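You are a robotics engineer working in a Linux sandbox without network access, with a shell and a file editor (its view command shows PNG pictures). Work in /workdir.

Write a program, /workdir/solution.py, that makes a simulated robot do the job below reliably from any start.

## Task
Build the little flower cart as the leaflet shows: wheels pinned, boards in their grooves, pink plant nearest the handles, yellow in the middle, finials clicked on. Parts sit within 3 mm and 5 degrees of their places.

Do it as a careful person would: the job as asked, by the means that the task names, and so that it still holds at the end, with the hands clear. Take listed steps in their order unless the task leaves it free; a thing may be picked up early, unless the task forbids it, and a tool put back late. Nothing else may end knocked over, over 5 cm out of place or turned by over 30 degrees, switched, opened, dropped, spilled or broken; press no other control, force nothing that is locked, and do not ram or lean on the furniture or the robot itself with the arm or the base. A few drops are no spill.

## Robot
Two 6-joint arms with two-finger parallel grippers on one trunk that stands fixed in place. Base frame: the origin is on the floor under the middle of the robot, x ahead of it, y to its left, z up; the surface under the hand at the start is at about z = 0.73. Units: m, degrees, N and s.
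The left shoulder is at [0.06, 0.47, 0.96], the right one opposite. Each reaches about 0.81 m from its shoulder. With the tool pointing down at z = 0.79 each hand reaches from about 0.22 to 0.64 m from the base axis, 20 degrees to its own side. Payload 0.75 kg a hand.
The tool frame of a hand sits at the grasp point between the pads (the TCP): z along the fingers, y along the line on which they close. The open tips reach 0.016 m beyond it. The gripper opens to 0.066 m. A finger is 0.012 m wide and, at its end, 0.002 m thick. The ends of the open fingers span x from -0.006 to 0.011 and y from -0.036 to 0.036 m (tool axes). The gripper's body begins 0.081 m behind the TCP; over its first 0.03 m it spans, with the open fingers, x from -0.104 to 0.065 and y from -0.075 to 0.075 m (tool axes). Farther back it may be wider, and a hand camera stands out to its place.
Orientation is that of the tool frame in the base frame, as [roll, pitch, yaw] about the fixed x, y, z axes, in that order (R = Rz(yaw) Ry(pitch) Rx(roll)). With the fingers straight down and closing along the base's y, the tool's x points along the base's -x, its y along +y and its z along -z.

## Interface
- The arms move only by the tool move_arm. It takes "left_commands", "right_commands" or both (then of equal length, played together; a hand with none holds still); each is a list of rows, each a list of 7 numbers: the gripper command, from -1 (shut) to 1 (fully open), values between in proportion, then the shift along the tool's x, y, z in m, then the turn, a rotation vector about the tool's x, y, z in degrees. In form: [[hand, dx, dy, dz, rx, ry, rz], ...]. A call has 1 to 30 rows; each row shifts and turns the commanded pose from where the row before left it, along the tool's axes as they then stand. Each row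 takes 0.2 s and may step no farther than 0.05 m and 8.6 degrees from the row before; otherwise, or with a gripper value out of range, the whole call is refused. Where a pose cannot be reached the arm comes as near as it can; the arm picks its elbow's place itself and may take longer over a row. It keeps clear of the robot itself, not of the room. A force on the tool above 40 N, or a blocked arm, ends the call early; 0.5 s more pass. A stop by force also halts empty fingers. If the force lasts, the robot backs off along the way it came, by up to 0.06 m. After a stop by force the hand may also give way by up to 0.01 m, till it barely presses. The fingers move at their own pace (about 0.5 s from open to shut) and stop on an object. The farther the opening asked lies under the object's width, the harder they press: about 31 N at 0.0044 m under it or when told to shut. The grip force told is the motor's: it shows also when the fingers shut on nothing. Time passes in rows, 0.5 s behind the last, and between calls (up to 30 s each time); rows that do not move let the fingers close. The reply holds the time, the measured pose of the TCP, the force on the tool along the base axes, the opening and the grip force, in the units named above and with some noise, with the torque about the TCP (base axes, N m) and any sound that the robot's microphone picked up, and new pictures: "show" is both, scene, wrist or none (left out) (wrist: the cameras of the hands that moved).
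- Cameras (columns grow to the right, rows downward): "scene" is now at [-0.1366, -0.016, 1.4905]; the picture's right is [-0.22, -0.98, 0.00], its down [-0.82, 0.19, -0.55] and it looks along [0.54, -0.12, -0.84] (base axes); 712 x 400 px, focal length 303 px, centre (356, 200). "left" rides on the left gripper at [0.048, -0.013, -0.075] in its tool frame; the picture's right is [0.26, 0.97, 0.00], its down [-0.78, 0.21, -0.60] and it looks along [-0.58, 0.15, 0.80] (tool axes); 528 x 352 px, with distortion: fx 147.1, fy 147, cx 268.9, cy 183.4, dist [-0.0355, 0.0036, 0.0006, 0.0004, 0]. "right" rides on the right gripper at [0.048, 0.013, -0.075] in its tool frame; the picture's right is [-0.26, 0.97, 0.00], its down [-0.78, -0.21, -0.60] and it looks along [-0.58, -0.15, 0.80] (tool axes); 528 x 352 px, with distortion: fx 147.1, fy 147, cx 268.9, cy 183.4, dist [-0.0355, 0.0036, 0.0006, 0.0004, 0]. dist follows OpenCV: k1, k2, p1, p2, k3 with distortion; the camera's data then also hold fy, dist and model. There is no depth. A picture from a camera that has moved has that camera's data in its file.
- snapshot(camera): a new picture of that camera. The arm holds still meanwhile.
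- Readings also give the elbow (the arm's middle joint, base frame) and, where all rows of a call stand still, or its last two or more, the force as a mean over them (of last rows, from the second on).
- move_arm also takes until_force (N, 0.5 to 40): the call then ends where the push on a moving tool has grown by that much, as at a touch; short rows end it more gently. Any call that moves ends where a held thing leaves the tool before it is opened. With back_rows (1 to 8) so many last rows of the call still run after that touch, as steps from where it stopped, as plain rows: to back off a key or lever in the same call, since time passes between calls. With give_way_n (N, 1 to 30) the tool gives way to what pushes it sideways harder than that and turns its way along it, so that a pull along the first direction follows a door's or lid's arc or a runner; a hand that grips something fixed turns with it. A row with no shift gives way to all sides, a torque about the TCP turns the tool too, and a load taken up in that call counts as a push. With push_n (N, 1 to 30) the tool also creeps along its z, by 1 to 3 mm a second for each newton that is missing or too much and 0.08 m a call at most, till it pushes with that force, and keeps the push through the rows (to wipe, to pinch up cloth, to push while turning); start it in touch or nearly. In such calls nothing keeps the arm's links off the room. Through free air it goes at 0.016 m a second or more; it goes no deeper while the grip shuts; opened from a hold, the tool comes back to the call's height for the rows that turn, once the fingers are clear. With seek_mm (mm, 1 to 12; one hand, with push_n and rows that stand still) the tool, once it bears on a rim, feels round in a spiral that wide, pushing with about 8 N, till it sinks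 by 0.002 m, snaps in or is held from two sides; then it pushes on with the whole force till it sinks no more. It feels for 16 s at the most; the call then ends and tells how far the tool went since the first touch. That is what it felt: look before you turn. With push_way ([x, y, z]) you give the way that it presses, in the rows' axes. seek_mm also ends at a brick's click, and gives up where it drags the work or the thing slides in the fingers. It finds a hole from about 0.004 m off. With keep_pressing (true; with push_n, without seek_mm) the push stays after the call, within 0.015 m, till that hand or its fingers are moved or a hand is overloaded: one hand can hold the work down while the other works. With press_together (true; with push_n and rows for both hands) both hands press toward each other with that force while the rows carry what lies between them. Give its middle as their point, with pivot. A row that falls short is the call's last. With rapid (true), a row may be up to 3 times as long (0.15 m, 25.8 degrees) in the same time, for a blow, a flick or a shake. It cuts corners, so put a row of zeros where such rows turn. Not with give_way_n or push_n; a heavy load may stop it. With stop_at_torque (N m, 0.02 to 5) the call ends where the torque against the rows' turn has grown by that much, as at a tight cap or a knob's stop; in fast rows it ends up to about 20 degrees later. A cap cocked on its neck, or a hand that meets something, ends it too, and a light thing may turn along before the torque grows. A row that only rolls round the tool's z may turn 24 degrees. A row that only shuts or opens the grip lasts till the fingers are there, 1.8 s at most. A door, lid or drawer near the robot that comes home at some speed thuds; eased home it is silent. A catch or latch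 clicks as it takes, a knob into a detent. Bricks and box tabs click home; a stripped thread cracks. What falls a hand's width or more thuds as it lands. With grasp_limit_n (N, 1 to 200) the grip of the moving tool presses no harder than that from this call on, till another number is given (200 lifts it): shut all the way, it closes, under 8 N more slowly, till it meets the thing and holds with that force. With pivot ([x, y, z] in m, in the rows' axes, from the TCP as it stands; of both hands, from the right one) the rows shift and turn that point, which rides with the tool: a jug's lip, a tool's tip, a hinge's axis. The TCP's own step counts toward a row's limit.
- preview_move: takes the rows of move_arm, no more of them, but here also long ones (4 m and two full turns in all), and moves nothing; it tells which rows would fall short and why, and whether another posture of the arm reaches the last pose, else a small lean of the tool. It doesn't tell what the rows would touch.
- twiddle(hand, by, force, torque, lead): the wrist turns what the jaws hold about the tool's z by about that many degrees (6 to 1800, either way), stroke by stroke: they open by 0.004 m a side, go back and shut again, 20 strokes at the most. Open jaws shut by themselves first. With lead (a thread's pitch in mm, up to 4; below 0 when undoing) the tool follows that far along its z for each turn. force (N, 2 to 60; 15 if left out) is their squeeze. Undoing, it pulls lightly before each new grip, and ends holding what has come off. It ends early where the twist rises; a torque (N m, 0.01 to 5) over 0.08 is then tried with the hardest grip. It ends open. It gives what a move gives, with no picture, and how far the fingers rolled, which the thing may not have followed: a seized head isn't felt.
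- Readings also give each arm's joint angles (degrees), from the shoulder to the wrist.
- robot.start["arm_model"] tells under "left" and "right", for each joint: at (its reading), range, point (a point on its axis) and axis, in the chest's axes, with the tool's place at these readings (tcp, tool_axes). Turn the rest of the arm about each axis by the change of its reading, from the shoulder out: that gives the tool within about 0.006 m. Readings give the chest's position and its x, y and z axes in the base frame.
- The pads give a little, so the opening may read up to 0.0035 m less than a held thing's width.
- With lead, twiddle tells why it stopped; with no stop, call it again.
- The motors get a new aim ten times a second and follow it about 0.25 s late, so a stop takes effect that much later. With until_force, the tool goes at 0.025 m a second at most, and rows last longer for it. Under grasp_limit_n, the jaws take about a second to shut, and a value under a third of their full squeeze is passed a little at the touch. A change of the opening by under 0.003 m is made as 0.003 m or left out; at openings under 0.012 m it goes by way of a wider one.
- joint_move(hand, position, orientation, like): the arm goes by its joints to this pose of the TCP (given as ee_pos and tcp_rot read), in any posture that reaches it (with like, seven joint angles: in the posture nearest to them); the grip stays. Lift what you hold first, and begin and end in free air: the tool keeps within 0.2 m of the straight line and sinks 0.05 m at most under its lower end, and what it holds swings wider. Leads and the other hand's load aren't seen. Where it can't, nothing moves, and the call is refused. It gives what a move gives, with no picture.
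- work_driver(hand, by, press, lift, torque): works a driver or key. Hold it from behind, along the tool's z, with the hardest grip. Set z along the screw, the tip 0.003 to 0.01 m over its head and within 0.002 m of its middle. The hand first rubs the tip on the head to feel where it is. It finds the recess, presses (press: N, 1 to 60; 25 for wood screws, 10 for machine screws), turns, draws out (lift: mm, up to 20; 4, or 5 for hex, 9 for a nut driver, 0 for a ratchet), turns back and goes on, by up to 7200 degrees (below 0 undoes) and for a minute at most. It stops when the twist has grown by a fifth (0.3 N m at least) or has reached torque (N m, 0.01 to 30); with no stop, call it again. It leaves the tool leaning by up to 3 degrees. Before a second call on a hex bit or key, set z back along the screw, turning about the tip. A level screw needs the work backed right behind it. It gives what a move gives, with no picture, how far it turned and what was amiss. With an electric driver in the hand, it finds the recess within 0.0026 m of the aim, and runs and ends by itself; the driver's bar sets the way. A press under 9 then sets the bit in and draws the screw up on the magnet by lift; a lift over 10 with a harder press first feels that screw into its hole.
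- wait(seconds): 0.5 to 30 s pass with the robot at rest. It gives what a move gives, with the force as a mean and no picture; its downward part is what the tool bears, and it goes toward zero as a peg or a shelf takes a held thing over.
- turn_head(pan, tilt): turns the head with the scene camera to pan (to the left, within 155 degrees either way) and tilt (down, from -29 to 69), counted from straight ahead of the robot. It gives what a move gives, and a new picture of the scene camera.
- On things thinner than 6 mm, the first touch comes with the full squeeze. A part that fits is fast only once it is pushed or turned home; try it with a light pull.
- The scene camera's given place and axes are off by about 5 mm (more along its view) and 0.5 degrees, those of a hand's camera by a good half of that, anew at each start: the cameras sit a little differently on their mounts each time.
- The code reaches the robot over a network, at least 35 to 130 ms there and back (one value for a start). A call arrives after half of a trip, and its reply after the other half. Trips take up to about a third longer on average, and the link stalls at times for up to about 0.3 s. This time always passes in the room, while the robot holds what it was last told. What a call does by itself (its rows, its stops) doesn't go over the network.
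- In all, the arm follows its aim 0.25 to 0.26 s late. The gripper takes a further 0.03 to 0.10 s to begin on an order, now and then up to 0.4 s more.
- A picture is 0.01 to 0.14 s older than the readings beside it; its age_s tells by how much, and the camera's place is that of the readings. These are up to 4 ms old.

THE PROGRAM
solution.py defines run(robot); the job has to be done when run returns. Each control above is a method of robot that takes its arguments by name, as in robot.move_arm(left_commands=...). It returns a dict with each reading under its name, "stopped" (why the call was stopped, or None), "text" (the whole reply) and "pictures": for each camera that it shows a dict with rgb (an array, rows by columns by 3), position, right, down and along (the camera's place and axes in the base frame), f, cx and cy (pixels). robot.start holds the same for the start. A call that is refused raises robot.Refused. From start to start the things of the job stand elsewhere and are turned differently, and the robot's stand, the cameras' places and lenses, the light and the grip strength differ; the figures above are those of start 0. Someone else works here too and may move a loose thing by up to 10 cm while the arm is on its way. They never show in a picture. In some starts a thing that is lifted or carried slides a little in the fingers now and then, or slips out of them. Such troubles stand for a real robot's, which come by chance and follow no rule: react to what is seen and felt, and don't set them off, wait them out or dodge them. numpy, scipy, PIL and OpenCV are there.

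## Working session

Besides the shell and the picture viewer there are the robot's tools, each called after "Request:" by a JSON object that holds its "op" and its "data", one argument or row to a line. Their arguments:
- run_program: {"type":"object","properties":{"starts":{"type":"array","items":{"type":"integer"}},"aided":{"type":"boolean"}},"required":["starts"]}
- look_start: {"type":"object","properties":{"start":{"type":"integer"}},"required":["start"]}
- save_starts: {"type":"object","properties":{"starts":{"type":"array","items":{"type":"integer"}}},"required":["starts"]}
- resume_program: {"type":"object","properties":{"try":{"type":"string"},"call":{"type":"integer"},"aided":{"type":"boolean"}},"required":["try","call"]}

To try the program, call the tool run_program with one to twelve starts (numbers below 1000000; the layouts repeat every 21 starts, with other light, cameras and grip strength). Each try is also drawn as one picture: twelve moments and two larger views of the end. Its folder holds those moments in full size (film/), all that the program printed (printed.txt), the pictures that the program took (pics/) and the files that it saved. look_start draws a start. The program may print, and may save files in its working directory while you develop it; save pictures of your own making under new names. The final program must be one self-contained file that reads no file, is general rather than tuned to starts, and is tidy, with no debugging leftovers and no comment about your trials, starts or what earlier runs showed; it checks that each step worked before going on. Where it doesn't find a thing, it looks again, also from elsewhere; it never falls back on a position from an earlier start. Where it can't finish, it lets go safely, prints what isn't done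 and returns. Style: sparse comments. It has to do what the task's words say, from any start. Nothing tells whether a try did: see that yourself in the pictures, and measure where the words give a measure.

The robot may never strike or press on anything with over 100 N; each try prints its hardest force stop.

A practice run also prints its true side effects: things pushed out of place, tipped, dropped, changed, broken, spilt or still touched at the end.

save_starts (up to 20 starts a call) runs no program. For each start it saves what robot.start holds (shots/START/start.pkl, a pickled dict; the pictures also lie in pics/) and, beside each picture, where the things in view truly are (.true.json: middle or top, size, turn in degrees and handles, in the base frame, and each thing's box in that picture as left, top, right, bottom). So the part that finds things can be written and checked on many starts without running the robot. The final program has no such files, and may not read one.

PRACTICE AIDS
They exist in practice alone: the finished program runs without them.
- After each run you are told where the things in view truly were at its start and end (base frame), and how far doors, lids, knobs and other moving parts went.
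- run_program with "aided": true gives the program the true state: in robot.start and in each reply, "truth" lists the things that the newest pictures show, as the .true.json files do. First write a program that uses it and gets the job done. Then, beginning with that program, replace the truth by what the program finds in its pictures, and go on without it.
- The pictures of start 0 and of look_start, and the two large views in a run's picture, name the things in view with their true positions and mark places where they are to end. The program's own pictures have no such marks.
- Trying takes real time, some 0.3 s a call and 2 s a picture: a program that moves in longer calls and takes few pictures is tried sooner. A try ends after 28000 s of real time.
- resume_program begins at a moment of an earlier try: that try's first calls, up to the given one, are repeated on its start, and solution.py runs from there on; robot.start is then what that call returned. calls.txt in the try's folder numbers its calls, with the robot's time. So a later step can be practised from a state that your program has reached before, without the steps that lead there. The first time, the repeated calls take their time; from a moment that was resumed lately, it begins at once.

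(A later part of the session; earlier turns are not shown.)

```bash
cd /workdir; cat dev/45_search.py
```

```text
# ---------------------------------------------------------------- reading one picture

def unlike(seen, expected, shiny=False):
    """From 0 to 1, how little two log colours agree."""
    d = seen - expected
    light, tint = d.mean(-1), expected.std(-1) * 1.73
    hue = ((d * d).sum(-1) - 3 * light ** 2) / (0.06 + (0.15 + 0.12 * shiny) * tint) ** 2
    return 1 - np.exp(-0.5 * (hue + (light / (0.3 + 0.4 * shiny)) ** 2))


def dimmed(colour):
    """A log colour in deep shade."""
    return np.log(0.4 * np.exp(colour) + 15)


def on_bench(points):
    return (abs(points[..., 0] - 0.54) < 0.34) & (abs(points[..., 1] - 0.07) < 0.58)


FALLEN, PROPPED = 40, 50  # the costs of ways to lie that come only of a fall


class Rest:
    """A way to lie on the table, the same again after `period` degrees, with the cost of putting a part down so."""

    def __init__(self, R, period, cost=0):
        self.R, self.period, self.cost = R, period, cost

    def poses(self, shape, step, level=0):
        height = TABLE + level - (shape.hull @ self.R.T)[:, 2].min()
        return [pose((0, 0, height), rz(yaw) @ self.R) for yaw in range(0, self.period, step)]


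ROUND_ABOUT = np.array([rz(a)[:2, 0] for a in range(0, 360, 6)])


def lattice(xs, ys):
    return np.stack(np.meshgrid(xs, ys), -1).reshape(-1, 2)


class Sight:
    """A picture compared with the model of the world."""

    def __init__(self, world, camera, view):
        self.world, self.camera, self.view = world, camera, view
        self.found, self.amiss, self.moved = [], [], []

    def log(self):
        pixels = lattice(*(np.arange(5, n, 10) for n in self.view.size))
        far, colour, _, _ = self.cast(pixels)
        bare = pixels[(colour == GREY) & on_bench(self.eye() + self.rays(pixels) * far[:, None])]
        return np.log(self.view.rgb * self.balance(bare) + 25).astype(np.float32)

    def balance(self, bare):
        """A smooth gain that turns the bare table grey."""
        def terms(pixels):
            u, v = ((pixels - bare.mean(0)) / self.view.size[0] * 4).T
            return np.c_[np.ones_like(u), np.tanh(u), np.tanh(v), np.tanh(u * u)]

        if len(bare) < 60:
            return self.camera.gain
        gains, A = np.log(COLOURS[GREY] / (self.view.sample(self.view.rgb, bare) + 1)), terms(bare)
        k = np.r_[[np.median(gains, 0)], np.zeros((3, 3))]
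        self.camera.gain = np.exp(k[0])
        for _ in range(4):
            w = np.exp(-((gains - A @ k) ** 2).sum(1) / 0.06)
            k = np.linalg.solve((A.T * w) @ A + np.diag([1e-3, 1, 1, 1]) * (0.02 * w.sum() + 1), (A.T * w) @ gains)
        return np.exp(terms(lattice(*map(np.arange, self.view.size))) @ k).reshape(self.view.rgb.shape)

    def eye(self):
        return self.camera.pose()[:3, 3]

    def rays(self, pixels):
        return self.view.rays(pixels) @ self.camera.pose()[:3, :3].T

    def cast(self, pixels, without=()):
        return cast(self.world.bodies(without), self.eye(), self.rays(pixels))

    def trace(self, *things):
        solids, camera = self.world.solids(), self.camera
        J = np.concatenate([node.jacobian() for node in (camera, *things)])
        rough = [sigmas(0.12, 0.06 + 0.003 / t.shape.radius) * (3 if isinstance(t.parent, Thing) else 1) for t in things]
        noise = np.diag(np.concatenate([sigmas(0.05, 0.04), *rough]) ** 2)
        riders = [i for i, t in enumerate(solids) if camera.parent and t.rides_on(camera.parent)]
        wanted, spread = list(map(solids.index, things)), J @ self.world.P @ J.T + noise
        fit = Fit(self.view, camera.pose(), self.world.bodies(), wanted, spread, riders)
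        fit.J, fit.noise = J, noise
        return fit

    def fit(self, *things, doubting=()):
        """Fits the things' edges, corrects the world by them and returns those that were found.

        After a poor match it tries again, less sure of those in `doubting`.
        """
        fit = self.trace(*things).run()
        if doubting and fit.seen > 10 and fit.match < 0.66:
            kept = self.world.P.copy()
            for node in doubting:
                node.unsettle()
            bold = self.trace(*things).run()
            if bold.good.any() and bold.match > fit.match + 0.05 + 2 / fit.seen and bold.score > 1.15 * fit.score + 2:
                fit = bold
            else:
                self.world.P = kept
        if fit.good.any():
            self.world.correct(fit.J, fit.noise, fit.y, fit.after)
        found = list(itertools.compress(things, fit.good))
        self.found += found
        self.amiss += [t for t, seen, match in zip(things, fit.edges.seen, fit.matches)
                       if seen > (55 if t.shape.radius > 0.09 else 15) and match < 0.2]
        return found

    def assume(self, thing, trust=1.0):
        """Takes the picture to show a thing where it is expected."""
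        fit = self.trace(thing)
        self.world.correct(fit.J, fit.noise, fit.y, fit.foreseen(trust))

    def presence(self, thing):
        """From -1 (its place looks empty) to 1 (it looks as it should); 0 also if that cannot be seen."""
        points = put(inv(self.camera.pose()) @ thing.pose(), thing.shape.hull)
        if (points[:, 2] < 0.01).all():
            return 0.0
        uv = np.clip(self.view.project(points[points[:, 2] > 0.01]), 1, self.view.size - 2)
        pixels = lattice(*np.linspace(uv.min(0), uv.max(0), 30).T)
        _, colour, normal, which = self.cast(pixels)
        k = which == self.world.solids().index(thing)
        if not k.any():
            return 0.0
        behind = self.cast(pixels[k], [thing])[1:3]
        there, gone, seen = shade(colour[k], normal[k]), shade(*behind), self.view.sample(self.log, pixels[k])
        tinted, shiny = np.ptp(seen, axis=1) > 0.3, colour[k] == BRASS
        plain = ((seen.mean(1) > np.log(60)) | tinted) & (colour[k] != behind[0])
        room = (unlike(there, gone) * plain).sum() + 4 * 900 / (np.ptp(uv, axis=0).prod() + 1)
        against = [np.minimum(unlike(seen, x, gloss), np.where(tinted, unlike(seen, dimmed(x), gloss), 1))
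                   for x, gloss in ((gone, False), (there, shiny))]
        return ((against[0] - against[1]) * plain).sum() / room

    def around(self, thing):
        """The shares of a ring round a small thing that are hidden, and that show more of its colour."""
        middle = put(inv(self.camera.pose()) @ thing.pose(), thing.shape.centre)
        ring = middle + ROUND_ABOUT @ frame(middle)[:, :2].T * (thing.shape.radius + 0.004)
        pixels = self.view.project(ring)
        _, colour, normal, _ = self.cast(pixels, [thing])
        hidden, seen, own = (colour == BLACK) | ~self.view.shows(ring), self.view.sample(self.log, pixels), thing.shape.colour[0]
        alike = unlike(seen, shade(own, 0.6 * EZ), own == BRASS) < unlike(seen, shade(colour, normal)) - 0.2
        return hidden.mean(), (alike & ~hidden).mean()


class Search:
    """Looks in a picture for what the known bodies do not explain."""

    def __init__(self, sight):
        self.view, self.log, self.eye, self.rays = sight.view, sight.log, sight.eye(), sight.rays
        size = tuple(int(n) for n in self.view.size)
        pixels = lattice(*(np.arange(0.5, n, 2) for n in size))
        far, colour, normal, which = sight.cast(pixels)
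        printed = np.isin(which, [i for i, thing in enumerate(sight.world.solids()) if thing.shape is LEAFLET])
        bench = on_bench(self.eye + self.rays(pixels) * far[:, None]) & (colour != BLACK) & ~printed
        maps = far, bench, colour == GREY, shade(colour, normal)
        self.far, self.bench, self.bare, expected = (
            cv2.resize(x.reshape(size[1] // 2, size[0] // 2, -1).astype(np.float32), size, interpolation=cv2.INTER_NEAREST)
            for x in maps)
        shadows = expected - 0.35, *(np.roll(expected, by, (0, 1)) for by in ((2, 0), (-2, 0), (0, 2), (0, -2)))
        self.odd = np.min([unlike(self.log, x) for x in (expected, *shadows)], 0)

    def at_height(self, pixel, z):
        ray = self.rays(pixel)
        return self.eye + ray * (z - self.eye[2]) / min(ray[2], -0.05)

    def strangers(self):
        """Boxes round whatever else stands on the table, each as tall as it could be."""
        odd = cv2.morphologyEx((self.odd * self.bench * self.bare > 0.5).astype(np.uint8), cv2.MORPH_OPEN, np.ones((4, 4)))
        count, labels = cv2.connectedComponents(odd)
        boxes = []
        for label in range(1, count):
            x, y, z = np.transpose([self.at_height(pixel, TABLE) for pixel in np.argwhere(labels == label)[::3, ::-1]]) / MM
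            if min(np.ptp(x), np.ptp(y)) > 35:
                boxes.append(Shape([box(UNKNOWN, (x.min(), x.max()), (y.min(), y.max()), (z[0], z[0] + min(np.ptp(x), 120)))]))
        return boxes

    def seeds(self, colours, radius, count):
        """Pixels at the middle of unexplained patches of these colours and about this size."""
        off_colour = np.min([unlike(self.log, shade(c, 0.6 * EZ), c == BRASS) for c in colours], 0)
        self.hued = np.maximum(self.odd - off_colour, 0).astype(np.float32)
        reach = self.view.f[0] * radius / np.percentile(self.far[self.bench > 0], 30)
        near, wide = (cv2.GaussianBlur(self.hued, (0, 0), max(1.0, reach / 3) * k) for k in (1, 2.5))
        blobs, seeds = (near - (1.5 if radius < 0.03 else 0.5) * wide) * self.bench, []
        while len(seeds) < count and blobs.max() > 0.01:
            v, u = np.unravel_index(blobs.argmax(), blobs.shape)
            seeds.append(np.array([u, v], float))
            cv2.circle(blobs, (int(u), int(v)), int(reach * 0.8) + 3, 0, -1)
        return seeds

    def rate(self, parts, T, pixel, span):
        """Slides a picture of the parts, turned and raised as by T, about a pixel. Returns the best (quality, pixel, pose)."""
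        shape = parts[0][0]
        centre = put(T, shape.centre)
        middle = self.at_height(pixel, centre[2])
        size = min(self.view.f[0] * shape.radius / np.linalg.norm(middle - self.eye), 150)
        stride = max(size / 16, 0.7)
        grid = lattice(*[np.arange(-22, 23) * stride] * 2)
        placed = shifted(T, middle - centre)
        depth, colour, normal, which = cast([(s, placed @ U) for s, U in parts], self.eye, self.rays(pixel + grid))
        mask = (which >= 0).reshape(45, 45).astype(np.uint8)
        gap, band = (2 * int(px / stride + 0.7) + 1 for px in (0.8 + size / 30, 2.8 + size / 7))
        ring = cv2.dilate(mask, np.ones((band, band))) > cv2.dilate(mask, np.ones((gap, gap)))
        inner, outer = (k[::len(k) // n + 1] for k, n in ((np.flatnonzero(mask), 250), (np.flatnonzero(ring), 100)))
        if not len(inner) or not len(outer):
            return -1.0, pixel, placed
        shifts = pixel + lattice(*[np.linspace(-1, 1, 11) * (span * size + 1)] * 2)
        at, sample = shifts[:, None] + grid[inner], self.view.sample
        shown = (sample(self.far, at) > depth[inner] - 0.01) & ((at > 0) & (at < self.view.size - 1)).all(-1)
        gain = sample(self.odd, at) - unlike(sample(self.log, at), shade(colour[inner], normal[inner]), colour[inner] == BRASS)
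        quality = (gain * shown).sum(1) / np.maximum(shown.sum(1), 0.6 * len(inner))
        around = shifts[:, None] + grid[outer]
        quality -= (0.3 * sample(self.odd, around) + 0.4 * sample(self.hued, around)).mean(1) * ring.sum() / mask.sum()
        best = quality.argmax()
        return quality[best], shifts[best], shifted(T, self.at_height(shifts[best], centre[2]) - centre)

    def find(self, parts, rests, near=None, least=0, supports=()):
        """Likely poses of the parts, as (quality, pose, rest), the best first. The first part carries the others.

        It lies on the table or on one of the supports (thing, height).
        """
        found, shape = [], parts[0][0]
        colours = {int(c) for part, _ in parts for c in part.colour} - {DARK, WHITE} or {WHITE}
        for seed in self.seeds(colours, shape.radius, 6 if shape.radius > 0.1 else 10):
            levels = [0] + [height for thing, height in supports
                            if thing.distance(self.at_height(seed, TABLE + height)) < shape.radius / 2]
            for level, rest in itertools.product(levels, rests):
                if near is not None and np.linalg.norm(self.at_height(seed, TABLE + level)[:2] - near[:2]) > 0.05 + shape.radius:
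                    continue
                quality, pixel, T = max((self.rate(parts, T, seed, 0.5) for T in rest.poses(shape, 15, level)),
                                        key=lambda r: r[0])
                for step in (8, 4) if quality > -0.1 else ():
                    quality, pixel, T = max((self.rate(parts, pose(R=rz(yaw)) @ T, pixel, step / 50)
                                             for yaw in (0, -step, step)), key=lambda r: r[0])
                if quality > least and on_bench(T[:3, 3]):
                    found.append((quality, T, rest))
        return sorted(found, key=lambda r: -r[0])
```

```bash
cd /workdir; cat dev/70_job.py
```

```text
# ---------------------------------------------------------------- the job

HANDED = ('wheel', 'side board', 'tail board', 'pole')  # these are passed from hand to hand if they lie the wrong way


class Job(Eyes):
    def __init__(self, robot):
        super().__init__(robot)
        self.station, self.attempt, self.checked, self.tugged = None, None, False, np.zeros(3)

    def source(self, part):
        if part.held():
            return InHand(part.parent)
        out = EZ * 0.02
        if part.parent in self.racks:
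            out[2] += part.parent.shape.high[2] + TABLE - put(part.pose(), part.shape.hull)[:, 2].min()
        elif part.parent:
            slot = min((s for s in self.slots if s.name == part.name),
                       key=lambda s: np.linalg.norm(self.slot_site(part, s).T - part.pose(), axis=0)[3])
            out = self.slot_site(part, slot).out
        return Site(part, part.pose(), out, True)

    def zone(self, T):
        """The room that the cart and the work on it take up."""
        return Shape([box(UNKNOWN, (-168, 128), (-62, 62), (0, 100)), box(UNKNOWN, (-10, 90), (-130, 130), (0, 100))]), T

    def reserved(self):
        return [self.zone(self.cart.pose())] if self.cart.found() else []

    def spots(self, part, keep_free, count):
        """Bare places on the table that are easy to reach, with their costs."""
        points = np.c_[lattice(np.arange(24, 58, 2), np.arange(-40, 50, 2)) / 100, np.full(17 * 45, TABLE + 0.01)]
        bodies = Room(self.arms[0], [part], keep_free, True).bodies
        room = np.min([shape.distance(put(inv(T), points)) for shape, T in bodies], 0) - part.shape.radius
        handy = (0.33, 0.25), (0.33, -0.25), (0.22, 0)
        cost = np.min([(np.linalg.norm(points[:, :2] - spot, axis=1) / 0.12) ** 2 for spot in handy], 0)
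        cost += (np.minimum(room - 0.04, 0) / 0.02) ** 2
        cost[room < 0.005] = np.inf
        spots = []
        while len(spots) < count and cost.min() < np.inf:
            spots.append((cost.min(), points[cost.argmin()] * (1, 1, 0)))
            cost[np.linalg.norm(points - points[cost.argmin()], axis=1) < 0.07] = np.inf
        return spots

    def resting_sites(self, part, keep_free, count):
        return [(cost + rest.cost, Site(part, T, EZ * 0.025), Site(part, T, EZ * 0.02, True))
                for cost, spot in self.spots(part, keep_free, count) for rest in part.kind.rests if rest.cost < FALLEN
                for T in pose(spot) @ rest.poses(part.shape, 20)]

    def slot_site(self, part, slot):
        cart = self.cart.pose()
        return Site(part, cart @ slot.T, cart[:3, :3] @ slot.out * (slot.depth + slot.clear), slot=slot)

    @staticmethod
    def heed(sight):
        if sight.moved:
            raise Trouble(f'the {sight.moved[0].name} is not where it was')

    def grip(self, move):
        """Closes the fingers on a part; returns the pose of the tool that was aimed at."""
        arm, part, grasp = move.arm, move.part, move.grasp
        base = part.parent if isinstance(part.parent, Part) else part

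        def aim(back):
            return part.pose() @ move.turns[0] @ grasp.T @ pose((0, 0, -back))

        self.attempt = part, aim(0)[:3, :3]
        if not part.held():
            self.park(self.other(arm))
        arm.jaws(grasp.opening)
        self.go(arm, arm.reach(aim(grasp.back)))
        for back in (grasp.back - 0.02, 0):
            base.loosen(ON_TABLE / 8)
            sight = self.look(arm, part)
            if sight.presence(part) < (-0.1 if any(t.rides_on(base) for t in sight.found) else 0.4):
                part.inspected = base.inspected = False
                raise Trouble(f'the {part.name} is not where it was')
            self.heed(sight)
            arm.glide(aim(back))
        arm.grasp = grasp
        arm.jaws(grasp.width - 0.002 if part in self.racks else 0)
        if not -SQUEEZE < arm.gap - grasp.width < 0.003 + abs(grasp.skew) * 0.0003:
            self.let_go(arm)
            part.inspected = False
            raise Trouble(f'missed the {part.name}')
        return aim(0)

    def take(self, move):
        arm, part, holder, aim = move.arm, move.part, move.part.parent, self.grip(move)
        d = offset(pose(PAD), inv(arm.pose()) @ aim @ pose(PAD)) * (1, 0, 1, 0, 1, 0)
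        part.set(arm, nudged(pose(PAD), d) @ pose(-PAD) @ inv(move.grasp.held), sigmas((1, 0.3, 0.8), (1.5, 3, 1.5)), PAD)
        arm.load, arm.mishaps, part.awry = part, 0, False
        arm.servo.weigh(0.2 + 10 * part.shape.radius)
        for slot in self.slots:
            slot.part = None if slot.part is part else slot.part
        if holder in self.arms:
            self.let_go(holder)
            self.park(holder)
        elif holder:
            holder.loosen(ON_TABLE / 5)
        arm.glide(shifted(arm.pose(), move.source.out), 0.008, holder is None)

    def let_go(self, arm):
        arm.load = None
        arm.servo.weigh(0.02)
        arm.jaws(arm.grasp.opening)
        arm.glide(arm.pose() @ pose((0, 0, -arm.grasp.back)))

    def set_down(self, arm, goal):
        part = arm.load
        sight = self.look(arm, part)
        if part is not self.cart and not part.awry:
            self.heed(sight)
        for height in (*np.arange(0.022, 0.009, -0.003)[:5 * part.awry], 0.007, 0.004, 0.0015, -0.001):
            tool = shifted(goal, EZ * height) @ inv(part.T)
            arm.glide(tool, 0.008, height > 0.005 and not part.awry)
            if arm.miss(tool, PAD)[2] < -0.002:
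                break
        part.set(None, shifted(goal, (part.pose() - goal)[:3, 3] * (1, 1, 0)), ON_TABLE / 3)
        self.let_go(arm)
        self.look(arm, part)
        if part.awry:
            part.lose()

    def carry(self, move):
        if move.arm.load is None:
            self.take(move)
        goal = move.target.T @ move.turns[1]
        self.go(move.arm, move.arm.reach(shifted(goal, move.target.out) @ inv(move.part.T)))
        return goal

    def best(self, routes):
        moves = cheapest(self.arms, routes)
        if moves is None:
            raise Trouble(f'no hand can get at the {routes[0][1][0][0].part.name}' if routes else 'the table is full')
        return moves[0]

    def set_aside(self, part, keep_free):
        self.inspect(part)
        source = self.source(part)
        move = self.best([(cost, [(source, site)]) for cost, site, _ in self.resting_sites(part, keep_free, 10)])
        self.set_down(move.arm, self.carry(move))

    def cart_ways(self, station):
        """Ways for the chassis to the station, turning either way round, early, late or all along."""
        T = self.cart.pose()
        d, turning = offset(T, station)[:3], wrap(heading(station[:3, 0]) - heading(T[:3, 0]))
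        for by, early in itertools.product((turning, turning - 360 * np.sign(turning)), (1, 0.3, 3)):
            if abs(by) < 215:
                steps = np.linspace(0, 1, 3 + int(abs(by) / 7 + np.linalg.norm(d) * 40))
                yield abs(by) * DEG + (early != 1) / 4, [pose(T[:3, 3] + d * k ** early, rz(by * k) @ T[:3, :3]) for k in steps]

    def large(self, besides):
        things = [t for t in self.world.solids() if t.shape.radius > 0.09 and t.parent is None and t is not besides]
        return [(t.shape, t.pose()) for t in things] + [(shape, pose()) for shape in self.world.strangers]

    def in_the_way(self, keep_free):
        return [part for part in self.loose() if part.found() and part.shape.radius < 0.09
                and gaps(keep_free, part.middle()[None], part.shape.radius)[0] < 0.005]

    def choose_station(self):
        """The way, past the racks and the canopy, to where both hands can work on the cart."""
        fixed = self.large(self.cart)
        outline, zone, best = skin(CHASSIS, 0.03, 0)[:, :3], skin(self.zone(None)[0], 0.03, 0)[:, :3], (np.inf, None)
        xs, ys, yaws = (0.35, 0.365, 0.38), (0, -0.01, 0.01, -0.02, 0.02, -0.04), (-90, -80, -100, -70, -110)
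        for x, y, yaw in itertools.product(xs, ys, yaws):
            T = pose((x, y, TABLE), rz(yaw))
            for cost, way in self.cart_ways(T):
                cost += ((x - 0.35) / 0.02) ** 2 + (y / 0.025) ** 2 + ((yaw + 90) / 12) ** 2
                if cost < best[0]:
                    points = np.concatenate([put(U, outline) for U in way[1:]] + [put(T, zone)])
                    cost += (max(0.012 - gaps(fixed, points, 0).min(), 0) / 0.004) ** 2
                    best = min(best, (cost, way), key=lambda option: option[0])
        return best[1]

    def bring_cart(self):
        """Sets aside what stands in the way and shifts the chassis, just above the table, to where it is built."""
        self.overview()
        self.inspect(self.cart)
        way = self.choose_station()
        keep_free = [(CHASSIS, T) for T in way] + [self.zone(way[-1])]
        for part in self.in_the_way(keep_free):
            self.set_aside(part, keep_free)
        turning = sum(abs(offset(A, B)[5]) for A, B in zip(way, way[1:]))
        for leg in np.array_split(np.array(way[1:]), 1 + int(turning / DEG / 105)):
            lift = EZ * 0.005
            move = self.best([(0, [(Site(self.cart, self.cart.pose(), lift, True), Site(self.cart, leg[-1], lift))])])
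            self.take(move)
            for T in leg:
                move.arm.glide(shifted(T, lift) @ inv(self.cart.T), 0.02)
            self.set_down(move.arm, leg[-1])
        self.station = way[-1]

    def routes(self, parts, slot):
        """The ways to the slot: straight there, or with a new hold after a stop on the table or in the other pin hole."""
        routes, holes = [], [s for s in self.slots if s is not slot and s.name == slot.name == 'linch pin' and not s.filled()]
        for part in parts:
            source, target = self.source(part), self.slot_site(part, slot)
            routes.append((0, [(source, target)]))
            if part.name not in HANDED and part is not self.canopy:
                stops = self.resting_sites(part, self.reserved(), 8)
                routes += [(4 + cost, [(source, down), (up, target)]) for cost, down, up in stops]
                for hole in (self.slot_site(part, s) for s in holes):
                    routes.append((8, [(source, hole), (hole, target)]))
                    routes += [(12 + cost, [(source, down), (up, hole), (hole, target)]) for cost, down, up in stops]
        return routes

    def hand_over(self, part, slot):
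        """Picks up a part that lies the wrong way and holds it out to the other hand; returns that hand's move."""
        if not part.held():
            source = self.source(part)
            self.take(self.best([(0, [(source, source)])]))
        giver, target, routes = part.parent, self.slot_site(part, slot), []
        for bearing, tilt, roll in itertools.product((60, 90, 120), (35, 50, 65), range(0, 360, 30)):
            tool = pose((0.38, 0, 1.02), rz(-bearing * np.sign(giver.shoulder[1])) @ ry(180 - tilt) @ rz(roll))
            if giver.strain(tool) < 10:
                routes.append((giver.strain(tool), [(Site(part, tool @ part.T, EZ * 0.005, True, giver=giver), target)]))
        move = self.best(routes)
        self.park(move.arm)
        self.go(giver, giver.reach(move.source.T @ inv(part.T)))
        part.unsettle()
        self.look(giver, part)
        return move

    def drag(self, part, goal):
        """The ways to drag a large thing: held itself, or towed by a pole that stands in it if it will follow in line."""
        by, handles = offset(part.T, goal)[:3], [(0, part)]
        for pole in self.parts:
            if pole.parent is part and pole.name == 'pole':
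                line = unit(offset(part.T, pole.pose())[:3])
                handles += [(6, pole)] * bool(by @ line > 0 and np.linalg.norm(cross(by, line)) < 0.018)
        return [(cost, [(Site(handle, handle.pose(), DRAGGED, True), Site(handle, shifted(handle.pose(), by), DRAGGED, True))])
                for cost, handle in handles]

    def crowding(self, part, goal, sparing):
        """The room that a large thing sweeps on its way to a goal, and the small things in it."""
        swept = [(part.shape, T) for T in np.linspace(part.T, goal, 4)[1:]]
        return swept, [other for other in self.in_the_way(swept) if other is not sparing]

    def tug(self, part, goal, sparing=None):
        """Drags a large thing over the table."""
        swept, others = self.crowding(part, goal, sparing)
        for other in others:
            self.set_aside(other, swept + self.reserved())
        by, move = offset(part.pose(), goal)[:3], self.best(self.drag(part, goal))
        self.grip(move)
        before = part.T
        move.arm.glide(shifted(move.arm.pose(), by + DRAGGED), 0.008, False)
        part.set(None, shifted(before, by), ON_TABLE / 2)
        self.let_go(move.arm)
        self.look(move.arm, part)
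        if part in self.racks:
            self.tugged = self.tugged + offset(before, part.T)[:3]

    def tugs(self, part, sparing):
        """The places that a large thing can be dragged to, with their costs."""
        around = self.large(part) + self.reserved() * (part is not self.cart)
        around += [(sparing.shape, sparing.pose())] * (sparing.parent is None and sparing is not part)
        outline = skin(part.shape, 0.01, 0)[:, :3]
        least = min(gaps(around, put(part.T, outline), 0).min(), 0.004)
        for R in ROUND[::3]:
            for length in (0.025, 0.05, 0.075, 0.1):
                goal = shifted(part.T, R[:, 0] * length)
                if gaps(around, put(goal, outline), 0).min() < least:
                    break
                yield 0.5 + 4 * (part is self.cart) + length / 0.04 + 1.5 * len(self.crowding(part, goal, sparing)[1]), goal

    def access(self, part, other=None, T=None):
        """How hard a part is to get at, or would be with another thing at T."""
        other = other or self.head
        kept, other.T = other.T, T
        source = self.source(part)
        moves = cheapest(self.arms, [(0, [(source, source)])], 10 + 2 * part.kind.costs.max())
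        other.T = kept
        return moves[0].cost if moves else 99

    def clear_way(self, part):
        """Helps the hands get at a part: sets aside a small thing, or drags a large one. Returns whether it did."""
        options, rack = [(self.access(part) - 4.5, None)], self.racks[0]
        if options[0][0] < 1:
            return False
        keep_free = self.reserved() + [(Shape([Ball(UNKNOWN, (0, 0, 0), 120)]), pose(part.middle()))]
        on_top = part.parent is None and put(part.T, part.shape.hull)[:, 2].min() > TABLE + 0.012
        for other in self.parts + [rack]:
            if not other.found() or np.linalg.norm(other.middle() - part.middle()) > other.shape.radius + 0.12:
                continue
            if other is not part and other.shape.radius < 0.06 and other.parent in (None, rack):
                options.append((self.access(part, other), functools.partial(self.set_aside, other, keep_free)))
            elif other in (rack, self.canopy, self.cart) and other.parent is None and not on_top:
                for cost, goal in sorted(self.tugs(other, part), key=lambda tug: tug[0]):
                    bound = min(option[0] for option in options)
                    cost += self.access(part, other, goal) if cost < bound else 0
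                    if cost < bound and cheapest(self.arms, self.drag(other, goal)):
                        options.append((cost, functools.partial(self.tug, other, goal, part)))
        action = min(options, key=lambda option: option[0])[1]
        if action:
            action()
            part.inspected &= not part.awry
        return bool(action)

    def put_rack_back(self):
        self.inspect(self.racks[0])
        self.tug(self.racks[0], shifted(self.racks[0].T, -self.tugged))
        self.checked = False

    def fill(self, slot):
        self.glance()
        self.inspect(self.cart)
        slot.part = None
        for _ in range(8):
            fixed = [s.part for s in self.slots if s.filled() and (s is not self.slots[3] or slot is not self.slots[2])]
            parts = [p for p in self.parts if p.name == slot.name and p not in fixed]
            parts = [p for p in parts if p.held()] or [p for p in parts if p.rides_on(self.cart)] or parts
            for part in parts:
                self.inspect(part)
            part = parts[0]
            if not part.held():
                part = min(parts, key=self.access)
                if self.clear_way(part):
                    continue
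            moves = cheapest(self.arms, self.routes(parts, slot))
            if not moves and part.name not in HANDED:
                self.set_aside(part, self.reserved())
                continue
            move = moves[0] if moves else self.hand_over(part, slot)
            goal = self.carry(move)
            if move.target.slot:
                return Fitting(self, move.arm, move.target.slot, move.turns[1]).run()
            self.set_down(move.arm, goal)
        raise Trouble(f'no good hold on the {slot.name}')

    def straddle(self, arm, finial):
        """Sets the slightly parted fingertips on a finial, with the bulk of the hand turned away from the other one."""
        def tool(R, height):
            return pose(finial.pose()[:3, 3] + EZ * (0.0095 + height), R) @ pose(-PAD)

        outward = unit(finial.pose()[:2, 3] - self.canopy.pose()[:2, 3])
        R = min((R @ ry(180) for R in ROUND), key=lambda R: arm.strain(tool(R, 0.03)) + 3 * max(R[:2, 0] @ outward, 0))
        arm.jaws(0.013)
        self.go(arm, arm.reach(tool(R, 0.03)))
        for height in (0.01, 0.002):
            self.cart.loosen(ON_TABLE / 10)
            sight = self.look(arm, finial)
            if self.canopy not in sight.found or finial not in sight.found and sight.presence(finial) < 0:
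                raise Trouble('a finial is not where it was')
            arm.glide(tool(R, height))
        return arm.reach(tool(R, 0))

    def click_finials(self):
        """Presses the finials till they snap. The rear one is held down meanwhile, or the cart would tip."""
        slots = self.slots[-2:]
        arms = sorted(self.arms, key=lambda arm: np.linalg.norm(slots[0].part.middle() - arm.shoulder))
        postures = [self.straddle(arm, slot.part) for arm, slot in zip(arms, slots)]
        for arm, posture, slot in zip(arms, postures, slots):
            snaps = self.world.snaps
            for newtons in range(3, 30, 3):
                if slot is slots[1] and 0.7 * newtons > holding:
                    holding += 3
                    arms[0].press(postures[0], holding)
                arm.press(posture, newtons)
                arm.call('wait', seconds=0.5)
                slot.fast |= self.world.snaps > snaps
                if slot.fast:
                    break
            if slot is slots[0]:
                holding = newtons
        for arm, posture in zip(arms[::-1], postures[::-1]):
            with contextlib.suppress(Halted):
                arm.press(posture, 0)
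            with contextlib.suppress(Halted):
                arm.jaws(0.03)
            arm.glide(shifted(arm.tool(posture), EZ * 0.03), free=False)
        if not all(slot.fast for slot in slots):
            raise Trouble('a finial has not clicked')

    def check(self):
        """Looks at the finished cart from both sides; a part that is plainly missing is fitted anew.

        The plants are in the shade by now, and were seen in place before.
        """
        evidence = np.zeros(len(self.slots))
        for side in self.cart.pose()[:3, 1] * [[1], [-1]]:
            sight = self.peer(put(self.cart.pose(), (0.02, 0, 0.08)), near=0.2, side=1.2 * side)
            if not sight or not any(part.rides_on(self.cart) for part in sight.found):
                self.cart.inspected = False
                raise Trouble('the cart is not where it was')
            evidence += [sight.presence(slot.part) for slot in self.slots]
        for slot in itertools.compress(self.slots, evidence < -0.2):
            if 'plant' not in slot.name and not self.sits(slot.part, slot.part.parent, slot.part.T, -0.3):
                raise Trouble(f'a {slot.name} has come off')
        self.park_both()
        self.checked = True

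    def astray(self):
        """Whether the cart has to be brought to its station, and can still be held by its tray."""
        if self.station is None or not self.cart.found():
            return True
        off = offset(self.station, self.cart.pose())
        return (np.linalg.norm(off[:2]) > 0.03 or abs(off[5]) > 15 * DEG) and not self.slots[7].filled()

    def undone(self):
        """What is left to do, in order, as (words, action)."""
        if not self.surveyed:
            yield 'finding the parts', self.survey
        if self.astray():
            yield 'bringing the chassis within reach', self.bring_cart
        for slot in self.slots:
            if not slot.filled():
                yield f'fitting a {slot.name}', functools.partial(self.fill, slot)
        if not all(slot.fast for slot in self.slots[-2:]):
            yield 'clicking the finials on', self.click_finials
        if np.linalg.norm(self.tugged) > 0.03:
            yield 'putting the wheel rack back', self.put_rack_back
        if not self.checked:
            yield 'the last check', self.check

    def recover(self):
        """Takes the hands away from the work and finds out how things stand."""
        for arm in self.arms:
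            arm.call('wait', seconds=1)
            with contextlib.suppress(Trouble):
                if arm.load:
                    arm.check_hold()
            if arm.load is self.cart:
                T = self.cart.pose()
                self.set_down(arm, pose((*T[:2, 3], TABLE), rz(heading(T[:3, 0]))))
            if arm.pose()[2, 3] < TABLE + 0.27 and Room(arm).clearance([arm.posture()], arm.beads()) < 0.004:
                with contextlib.suppress(Trouble):
                    arm.glide(shifted(arm.pose(), EZ * 0.03) if arm.load else arm.pose() @ pose((0, 0, -0.03)), free=False)
        for arm in self.arms:
            arm.mishaps += 1
            if arm.load and (arm.load.awry or arm.mishaps > 2):
                arm.load.awry = True
                arm.load.set(arm, inv(arm.grasp.held), sigmas(1, 1), PAD)
                self.park(self.other(arm))
                self.set_aside(arm.load, self.reserved())
        self.overview()
        wanted = [slot.name for slot in self.slots if not slot.filled() and not self.astray()][:1]
        for arm in self.arms:
            if arm.load and arm.load.name not in wanted:
                self.set_aside(arm.load, self.reserved())

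    def build(self):
        failures, told, troubled = collections.Counter(), set(), False
        while max(failures.values(), default=0) < 12:
            words, action = next(self.undone(), ('', None))
            if action is None:
                return
            try:
                self.attempt = None
                (self.recover if troubled and self.surveyed else action)()
                troubled = False
            except Exception as trouble:
                if str(trouble) not in told:
                    print(f'Trouble with {words}: {trouble}')
                told.add(str(trouble))
                if self.attempt:
                    self.attempt[0].shunned.append(self.attempt[1])
                failures[words], troubled = failures[words] + (4 if isinstance(trouble, Missing) else 1), True

    def give_up(self):
        """Sets down what the hands hold and takes them away."""
        for arm in self.arms:
                if arm.load:
                    self.set_aside(arm.load, [])
                self.park(arm)


def run(robot):
    job = Job(robot)
    job.build()
    left = [words for words, _ in job.undone()]
    if left:
        job.give_up()
    print('Not done: ' + ', '.join(left) if left else 'The flower cart is built.')
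```

```bash
cd /workdir; cat dev/40_world.py dev/60_eyes.py
```

```text
# ---------------------------------------------------------------- what is known of the places (a Kalman filter)

def sigmas(mm, deg):
    """Six standard deviations from one or three for the shift and one or three for the turn."""
    return np.r_[np.broadcast_to(mm, 3) * MM, np.broadcast_to(deg, 3) * DEG]


def carried(A, B):
    """How a nudge of pose A shows in a pose B that rides on it."""
    M = np.eye(6)
    M[:3, 3:] = -skew(B[:3, 3] - A[:3, 3])
    return M


def both(R):
    return np.kron(np.eye(2), R[:3, :3])


class World:
    SIZE = 6 * 40

    def __init__(self):
        self.P, self.used, self.things, self.arms = np.zeros((self.SIZE, self.SIZE)), 0, [], []
        self.strangers, self.snaps, self.berth = [], 0, 0.015

    def allot(self, sigma):
        k = slice(self.used, self.used + 6)
        self.used += 6
        self.reset(k, np.diag(sigma ** 2))
        return k

    def reset(self, k, spread):
        self.P[k], self.P[:, k] = 0, 0
        self.P[k, k] = spread

    def correct(self, J, noise, y, after):
        """Takes in that J @ state, blurred by noise, turned out as y with covariance `after`."""
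        S = J @ self.P @ J.T + noise + 1e-12 * np.eye(len(y))
        K = np.linalg.solve(S, J @ self.P).T
        self.P -= K @ (S - after) @ K.T
        self.P = (self.P + self.P.T) / 2
        for node in self.arms + self.things:
            node.amend(K @ y)

    def solids(self):
        return [t for t in self.things if t.shape and t.found()]

    def bodies(self, without=()):
        return [(t.shape, t.pose()) for t in self.solids() if t not in without] + self.links()

    def links(self, without=None):
        return [body for arm in self.arms if arm is not without for body in arm.links(arm.posture())]


class Thing:
    """Something whose pose T on its parent (or in the room) is estimated; T is None while it is not found."""

    def __init__(self, world, name, shape=None, parent=None, T=None, sigma=np.zeros(6)):
        self.world, self.name, self.shape, self.parent, self.T = world, name, shape, parent, T
        self.k, self.gain = world.allot(sigma), 1.0
        world.things.append(self)

    def pose(self):
        return self.parent.pose() @ self.T if self.parent else self.T

    def found(self):
        return self.T is not None and (not isinstance(self.parent, Thing) or self.parent.found())

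    def jacobian(self):
        J, A = np.zeros((6, World.SIZE)), np.eye(4)
        if self.parent:
            A = self.parent.pose()
            J = carried(A, A @ self.T) @ self.parent.jacobian()
        J[:, self.k] += both(A)
        return J

    def amend(self, d):
        if self.T is not None:
            self.T = nudged(self.T, d[self.k])

    def set(self, parent, T, sigma, about=None):
        self.parent, self.T = parent, T
        self.world.reset(self.k, 0)
        self.loosen(sigma, about)

    def loosen(self, sigma, about=None):
        """Adds doubt, in the parent's axes; the turns are about its own origin or another point."""
        M = np.eye(6) if about is None else carried(pose(about), self.T)
        self.world.P[self.k, self.k] += M @ np.diag(sigma ** 2) @ M.T

    def distance(self, point):
        return self.shape.distance(put(inv(self.pose()), point[None]))[0]

    def rides_on(self, other):
        return self is other or self.parent is other or isinstance(self.parent, Thing) and self.parent.rides_on(other)

    def doubt(self, other):
        """Covariance of this pose as seen from another thing, in the room's axes."""
        J = self.jacobian() - carried(other.pose(), self.pose()) @ other.jacobian()
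        return J @ self.world.P @ J.T


# ---------------------------------------------------------------- finding and watching the parts

ON_TABLE = sigmas((10, 10, 0.1), (0.05, 0.05, 5))
RACKED = {'wheel rack': [(name, (x, y, z), R) for y in (-30, 30) for name, x, z, R in
                         (('wheel', -45, 52, rx(90)), ('pole', 65, 6, UPRIGHT), ('linch pin', 15, 27, UPRIGHT))],
          'board rack': [(name, (0, y, 25), UPRIGHT) for name, y in (('side board', -50), ('side board', 0), ('tail board', 50))]}


class Part(Thing):
    """A part of the kit. It is awry once it has fallen or slid, and may then lie or hang anyhow."""

    def __init__(self, world, name):
        self.kind, self.inspected, self.awry, self.last_seen = KINDS[name], False, False, None
        self.shunned = []
        super().__init__(world, name, self.kind.shape)

    def middle(self):
        return put(self.pose(), self.shape.centre)

    def held(self):
        return isinstance(self.parent, Arm)

    def lose(self):
        self.last_seen = self.middle() if self.found() else self.last_seen
        self.parent, self.T, self.inspected = None, None, False

    def unsettle(self):
        if self.held():
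            self.loosen(sigmas((3, 0.2, 3), (1, 9, 1)), PAD)
        elif self.awry and not self.parent:
            self.loosen(sigmas(4, 6), self.middle())
        else:
            self.loosen(sigmas(1, min(0.1 / self.shape.radius, 2.5)) if self.parent else ON_TABLE / 2.5)

    def level(self):
        """Takes it as standing flat on the table again."""
        d = np.r_[0, 0, TABLE - self.T[2, 3], cross(self.T[:3, 2], EZ)]
        self.set(None, nudged(self.T, d), ON_TABLE / 10)


class Eyes:
    def __init__(self, robot):
        self.robot, self.world = robot, World()
        world = self.world
        self.arms = [Arm(world, robot, side) for side in ('left', 'right')]
        self.head = Thing(world, 'scene')
        Thing(world, 'plinth', PLINTH, T=pose((0, 0, TABLE)))
        self.leaflet = Thing(world, 'leaflet', LEAFLET)
        self.racks = [Part(world, name) for name in RACKED]
        self.parts = [Part(world, name) for name in ('canopy', 'chassis', *(c + ' plant' for c in PLANTS), 'finial', 'finial')]
        (self.canopy, self.cart), self.slots = self.parts[:2], leaflet_steps()
        self.surveyed, self.chance = False, np.random.default_rng(0)
        for rack in self.racks:
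            for name, place, R in RACKED[rack.name]:
                self.parts.append(Part(world, name))
                self.parts[-1].set(rack, pose(np.multiply(place, MM), R), sigmas((0.7, 0.7, 0.3), 1))

    def other(self, arm):
        return self.arms[arm is self.arms[0]]

    def loose(self):
        return [p for p in self.racks + self.parts if p.parent is None]

    def group(self, part):
        """A part with the larger things that ride on it."""
        return [part] + [p for p in self.parts if p is not part and p.rides_on(part) and p.shape.radius > 0.03]

    def route(self, arm, posture, more=(), effort=1500):
        return None if posture is None else Room(arm, more=more).route(posture, arm.beads(), effort)

    def go(self, arm, posture, more=()):
        way = self.route(arm, posture, more)
        if way is None:
            raise Trouble(f'no free way for the {arm.side} arm')
        arm.follow(way)

    def park(self, arm, more=()):
        posture = arm.reach(pose(arm.shoulder * (1, 1.17, 1) + (0.24, 0, 0.09), ry(180)))
        if abs(posture - arm.posture()).max() > 5:
            self.go(arm, posture, more)
        arm.open_wide()

    def park_both(self, more=()):
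        for arm in sorted(self.arms, key=lambda arm: arm.load is not None):
            self.park(arm, more)

    def sight(self, arm=None):
        camera = arm.camera if arm else self.head
        if arm:
            arm.call('wait', seconds=0.5)
        view = View(self.robot.snapshot(camera=camera.name)['pictures'][camera.name])
        if camera.T is None:
            camera.set(None, view.told, sigmas(5, 0.5))
        return Sight(self.world, camera, view)

    def look(self, arm, *parts):
        """A picture from a hand. The fingers and the larger things in it set the camera's place right."""
        sight = self.sight(arm)
        if not arm.load:
            sight.fit(*arm.fingers)
        marks = [p for p in self.racks + self.parts
                 if p.found() and p.shape.radius > 0.03 and not any(map(p.rides_on, self.arms))]
        marks = marks and list(itertools.compress(marks, sight.trace(*marks).edges.seen > 6))
        if marks:
            sight.fit(*marks, doubting=[arm, *marks])
        for part in self.loose():
            if part in sight.amiss and part.shape.radius > 0.03:
                place = part.middle()
                self.find_anew(part, sight)
                if np.linalg.norm(part.middle() - place) > 0.025 or sight.presence(part) < -0.2:
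                    sight.moved.append(part)
        for part in parts:
            if part not in sight.found:
                sight.fit(part, doubting=[part])
        return sight

    def places(self, part, sight, near=None, room=0.002, least=0):
        """Where a picture may show a part, clear of other things, as (quality, middle, [(pose, doubt), ...]).

        What is awry may lie on or against another thing.
        """
        others, points = [p for p in self.racks + self.parts if p.found() and p is not part], skin(part.shape, 0.008, 0)[:, :3]
        riders, places = [(p.shape, p.T) for p in self.parts if p.parent is part], []
        supports = [(p, height) for p, height in zip((*self.racks, self.cart), (0.027, 0.018, 0.06)) if part.awry and p in others]
        rests = [rest for rest in part.kind.rests if part.awry or rest.cost < FALLEN]
        for quality, T, rest in Search(sight).find([(part.shape, pose())] + riders, rests, near, least, supports):
            middle = put(T, part.shape.centre)
            if all(gaps([(p.shape, p.pose())], middle[None], 0)[0] > (0.01 if p.name == part.name else room)
                   for p in others if p.name == part.name or not part.awry):
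                gap = gaps([(p.shape, p.pose()) for p in others], put(T, points), 0).min() if part.awry else 1
                if gap < -0.01 or gap > 0.012 and rest.cost == PROPPED:
                    continue
                if all(np.linalg.norm(place[1] - middle) > 0.012 for place in places):
                    places.append((quality, middle, []))
                best, _, rivals = min(places, key=lambda place: np.linalg.norm(place[1] - middle))
                if not rivals or quality > best - 0.25 and sight.camera is not self.head:
                    rivals.append((T, ON_TABLE + (gap < 0.012) * sigmas((0, 0, 8), (12, 12, 0))))
        return places

    def choose(self, part, sight, rivals):
        """Sets a part at that one of some (pose, doubt) which the edges bear out best; the first has an advantage."""
        def place(T, sigma):
            self.world.P = kept.copy()
            part.set(None, T, sigma)
            if part.shape.radius < 0.05:
                part.loosen(sigmas(0, (0, 0, 15)))
                sight.assume(part, 0.06)
            return sight.trace(*self.group(part))

        if part in (self.cart, *self.racks):
            rivals = [(T @ pose(R=R), sigma) for T, sigma in rivals for R in HALF]
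        kept = self.world.P
        first, *scores = [place(*rival).run(1000).score if rivals[1:] else 0 for rival in rivals]
        place(*rivals[np.argmax([1.08 * first + 0.7, *scores])])

    def find(self, part, sight, near=None):
        """Searches a picture for a part on the table."""
        part.lose()
        close = sight.camera is not self.head
        for quality, _, rivals in self.places(part, sight, near, 0.002 if close else 0.01)[:3]:
            self.choose(part, sight, rivals[:6])
            fits = sight.fit(part)
            hidden, alike = sight.around(part) if part.shape.radius < 0.03 else (0, 0)
            if alike < 0.1 and (fits or not close) and sight.presence(part) + quality > (0.25 if close or not fits else 0.14):
                part.inspected = close and hidden < 0.2
                self.world.strangers = [s for s in self.world.strangers if s.distance(part.middle()[None])[0] > 0.005]
                return True
        part.T = None
        return False

    def find_anew(self, part, sight):
        """Searches for a thing that seems to have shifted; it keeps its place unless another is found."""
        T = part.T
        if not self.find(part, sight):
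            part.set(None, T, ON_TABLE / 2)

    def glance(self):
        """Checks from the head that the loose things are where they were, and searches for the others."""
        sight = self.sight()
        for part in self.loose():
            if part.found():
                presence, fit = sight.presence(part), sight.trace(*self.group(part)).run(300)
                if presence < -0.1 or fit.seen > 40 and fit.match < 0.45 and presence < 0.4:
                    part.lose()
                elif fit.seen > 40 and fit.match < 0.3:
                    self.find_anew(part, sight)
        for part in self.loose():
            if not part.found():
                self.find(part, sight)
        return sight

    def overview(self):
        self.park_both()
        sight = self.glance()
        self.world.strangers = Search(sight).strangers()
        return sight

    def views(self, arm, target, near, far, room, cost):
        """Postures with a free view of a point: the best for each of eight sides."""
        tools, ways, distance = viewpoints(arm, target, near, far)
        cost = cost(ways) + arm.strain(tools) * 0.4 + distance / 0.03
        k = np.flatnonzero(cost < np.inf)
        if not len(k):
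            return []
        points = np.einsum('nij,mj->nmi', tools[k, :3], np.c_[OUTPOSTS, np.ones(len(OUTPOSTS))]).reshape(-1, 3)
        gap = np.minimum(gaps(room.bodies, points, 0), points[:, 2] - TABLE).reshape(len(k), -1).min(1)
        k = k[gap > 0.022]
        sides, balls, found = np.arctan2(ways[k, 1], ways[k, 0]) // (np.pi / 4), hand_beads(WIDEST), []
        for side in np.unique(sides):
            for i in sorted(k[sides == side], key=cost.take)[:25]:
                free = cast(room.bodies, target - ways[i] * distance[i], ways[i:i + 1])[0][0] > distance[i] - 0.03
                if free and room.clearance([arm.postures(tools[i])], balls) > 0.015:
                    found.append((cost[i], arm.postures(tools[i])))
                    break
        return sorted(found, key=lambda view: view[0])

    def peer(self, point, arms=None, near=0.14, side=np.zeros(3)):
        """A look at a point from above, or rather from one side, with the hand that gets there best; None if none does."""
        views = [(cost, i, posture) for i, arm in enumerate(self.arms) if arm in (arms or self.arms) and not arm.load
                 for cost, posture in self.views(arm, point, near, 0.3, Room(arm, alone=True),
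                                                 lambda ways: 6 * ways @ (EZ + side))]
        for _, i, posture in sorted(views, key=lambda view: view[0])[:3]:
            self.park(self.arms[1 - i])
            way = self.route(self.arms[i], posture)
            if way:
                self.arms[i].follow(way)
                self.arms[i].open_wide()
                return self.look(self.arms[i])
        return None

    def foresee(self, arm, posture, things, measure):
        """What a measure of doubt would come to after a picture of the things from this posture."""
        world, kept = self.world, (arm.q, arm.drift, self.world.P.copy(), None)
        arm.stands_at(chain(arm.shoulder, posture - arm.offsets)[2])
        for thing in things:
            Sight(world, arm.camera, arm.view).assume(thing)
        doubt = measure()
        arm.q, arm.drift, world.P, arm.known = kept
        return doubt

    def find_leaflet(self, sight):
        """It leans at the far side of the table. If it is not made out, it counts among the strangers."""
        self.leaflet.T, foot = None, Shape([box(WHITE, (0, 3), (-210, 210), (0, 60))])
        for _, T, _ in Search(sight).find([(foot, pose()), (LEAFLET, pose())], [Rest(UPRIGHT, 1)]):
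            if T[0, 3] > 0.68:
                self.leaflet.set(None, T, sigmas((15, 25, 0.1), (0.05, 2, 2)))
                sight.fit(self.leaflet)
                break

    def survey(self):
        self.park_both([(Shape([box(UNKNOWN, (200, 900), (-600, 600), (730, 900))]), pose())])
        self.robot.turn_head(pan=0, tilt=42)
        self.find_leaflet(self.overview())
        evidence = collections.Counter()
        for arm, rack in zip(self.arms, self.racks[::-1]):
            for thing, near in ((self.cart, 0.24), (rack, 0.2), (rack, 0.14)):
                sight = thing.found() and self.peer(thing.middle(), [arm], near)
                if sight:
                    self.shows(thing, sight, thing.middle())
                for part in self.racks + self.parts if sight else ():
                    if part.found() and (part in sight.found or part.parent in sight.found):
                        evidence[part] += sight.presence(part)
        for part, seen in evidence.items():
            part.inspected = seen > 0.3 and part.found()
            if part.parent and seen < -0.25:
                part.lose()
        for part in self.loose():
            with contextlib.suppress(Missing):
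                if not part.found():
                    self.inspect(part)
        self.surveyed = True

    def sits(self, part, holder, T, least=0.05):
        """Whether close looks show a part at T on a rack or on the cart."""
        part.set(holder, T, sigmas(1, 1.5))
        evidence = 0
        for side in (0 * EX, 0.7 * EY, -0.7 * EY):
            sight = self.peer(part.middle(), side=side)
            if sight:
                if part not in sight.found and part.shape.radius > 0.03:
                    sight.fit(part, doubting=[part])
                belied = part in sight.amiss and part not in sight.found
                evidence += min(sight.presence(part), -0.15 if belied else 1)
            if abs(evidence) > 0.3:
                break
        part.inspected = evidence > least
        if not part.inspected:
            part.parent = part.T = None
        return part.inspected

    def shows(self, part, sight, place):
        """Whether a close picture shows a part on the table near a place."""
        if part not in sight.found or sight.presence(part) < 0.3:
            return self.find(part, sight, place)
        if part in (self.cart, *self.racks):
            self.choose(part, sight, [(part.T, ON_TABLE / 4)])
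            sight.fit(*self.group(part))
        part.inspected = True
        return True

    def aslant(self, slope):
        return slope * rz(self.chance.uniform(0, 360))[:, 0]

    def borne_out(self, part, sight):
        """Whether a part that is awry, and may be propped up anyhow, looks right from another side too."""
        for _ in range(3 * (part.awry and part.shape.radius > 0.03)):
            place = part.middle()
            side = rz(110) @ unit((sight.eye() - place) * (1, 1, 0))
            sight = self.peer(place, near=0.13 + part.shape.radius * 0.6, side=0.7 * side)
            if not sight or (part in sight.found or sight.fit(part, doubting=[part])) and sight.presence(part) > 0.35:
                break
            if not self.find(part, sight, place):
                return False
        return True

    def lies(self, part, place):
        """Whether close looks show a part on the table near a place."""
        for slope in (0.1, 0.5):
            sight = self.peer(place, near=0.13 + part.shape.radius * 0.6, side=self.aslant(slope))
            if sight and self.shows(part, sight, place) and part.inspected:
                return self.borne_out(part, sight)
        part.inspected = bool(sight) and part.found()
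        return part.inspected

    def stowed(self, part):
        """Whether a missing part is in a free place of its rack, or in its slot if it was last seen there."""
        places = [(rack, pose(np.multiply(place, MM), R))
                  for rack in self.racks for name, place, R in RACKED[rack.name] if name == part.name]
        if self.cart.found() and part.last_seen is not None:
            places += [(self.cart, slot.T) for slot in self.slots if slot.name == part.name
                       and np.linalg.norm(put(self.cart.pose(), slot.T[:3, 3]) - part.last_seen) < 0.03 + part.shape.radius]
        for holder, T in places:
            self.inspect(holder)
            taken = any(p.found() and p.name == part.name and np.linalg.norm((p.pose() - holder.pose() @ T)[:3, 3]) < 0.015
                        for p in self.parts)
            if not taken and self.sits(part, holder, T):
                return True
        return False

    def inspect(self, part):
        """Makes sure of a part from close by; searches for it if it is not there."""
        if part.held():
            return
        if part.parent:
            self.inspect(part.parent)
        if part.found() and (part.inspected or
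                             (self.sits(part, part.parent, part.T) if part.parent else self.lies(part, part.middle()))):
            return
        hint = part.last_seen
        for attempt in range(2):
            sight = self.overview()
            if part.found() and self.lies(part, part.middle()):
                return
            part.lose()
            part.last_seen = hint
            if not attempt and hint is not None and self.stowed(part):
                return
        leads = [middle[:2] for _, middle, _ in self.places(part, sight, room=-0.003, least=-0.15)]
        places = lattice((0.3, 0.48, 0.66), (-0.2, -0.4, 0, 0.2, 0.4, 0.56))
        if hint is not None:
            leads, places = [hint[:2], *leads], sorted(places, key=lambda place: np.linalg.norm(place - hint[:2]))
        for place in [*leads[:5], *places]:
            sight = self.peer(np.r_[place, TABLE + 0.01], near=0.18, side=self.aslant(0.25))
            if sight and self.find(part, sight):
                if self.borne_out(part, sight) if part.inspected else self.lies(part, part.middle()):
                    return
            part.lose()
        part.last_seen = hint
        if not self.stowed(part):
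            raise Missing(f'the {part.name} is not to be seen')
```

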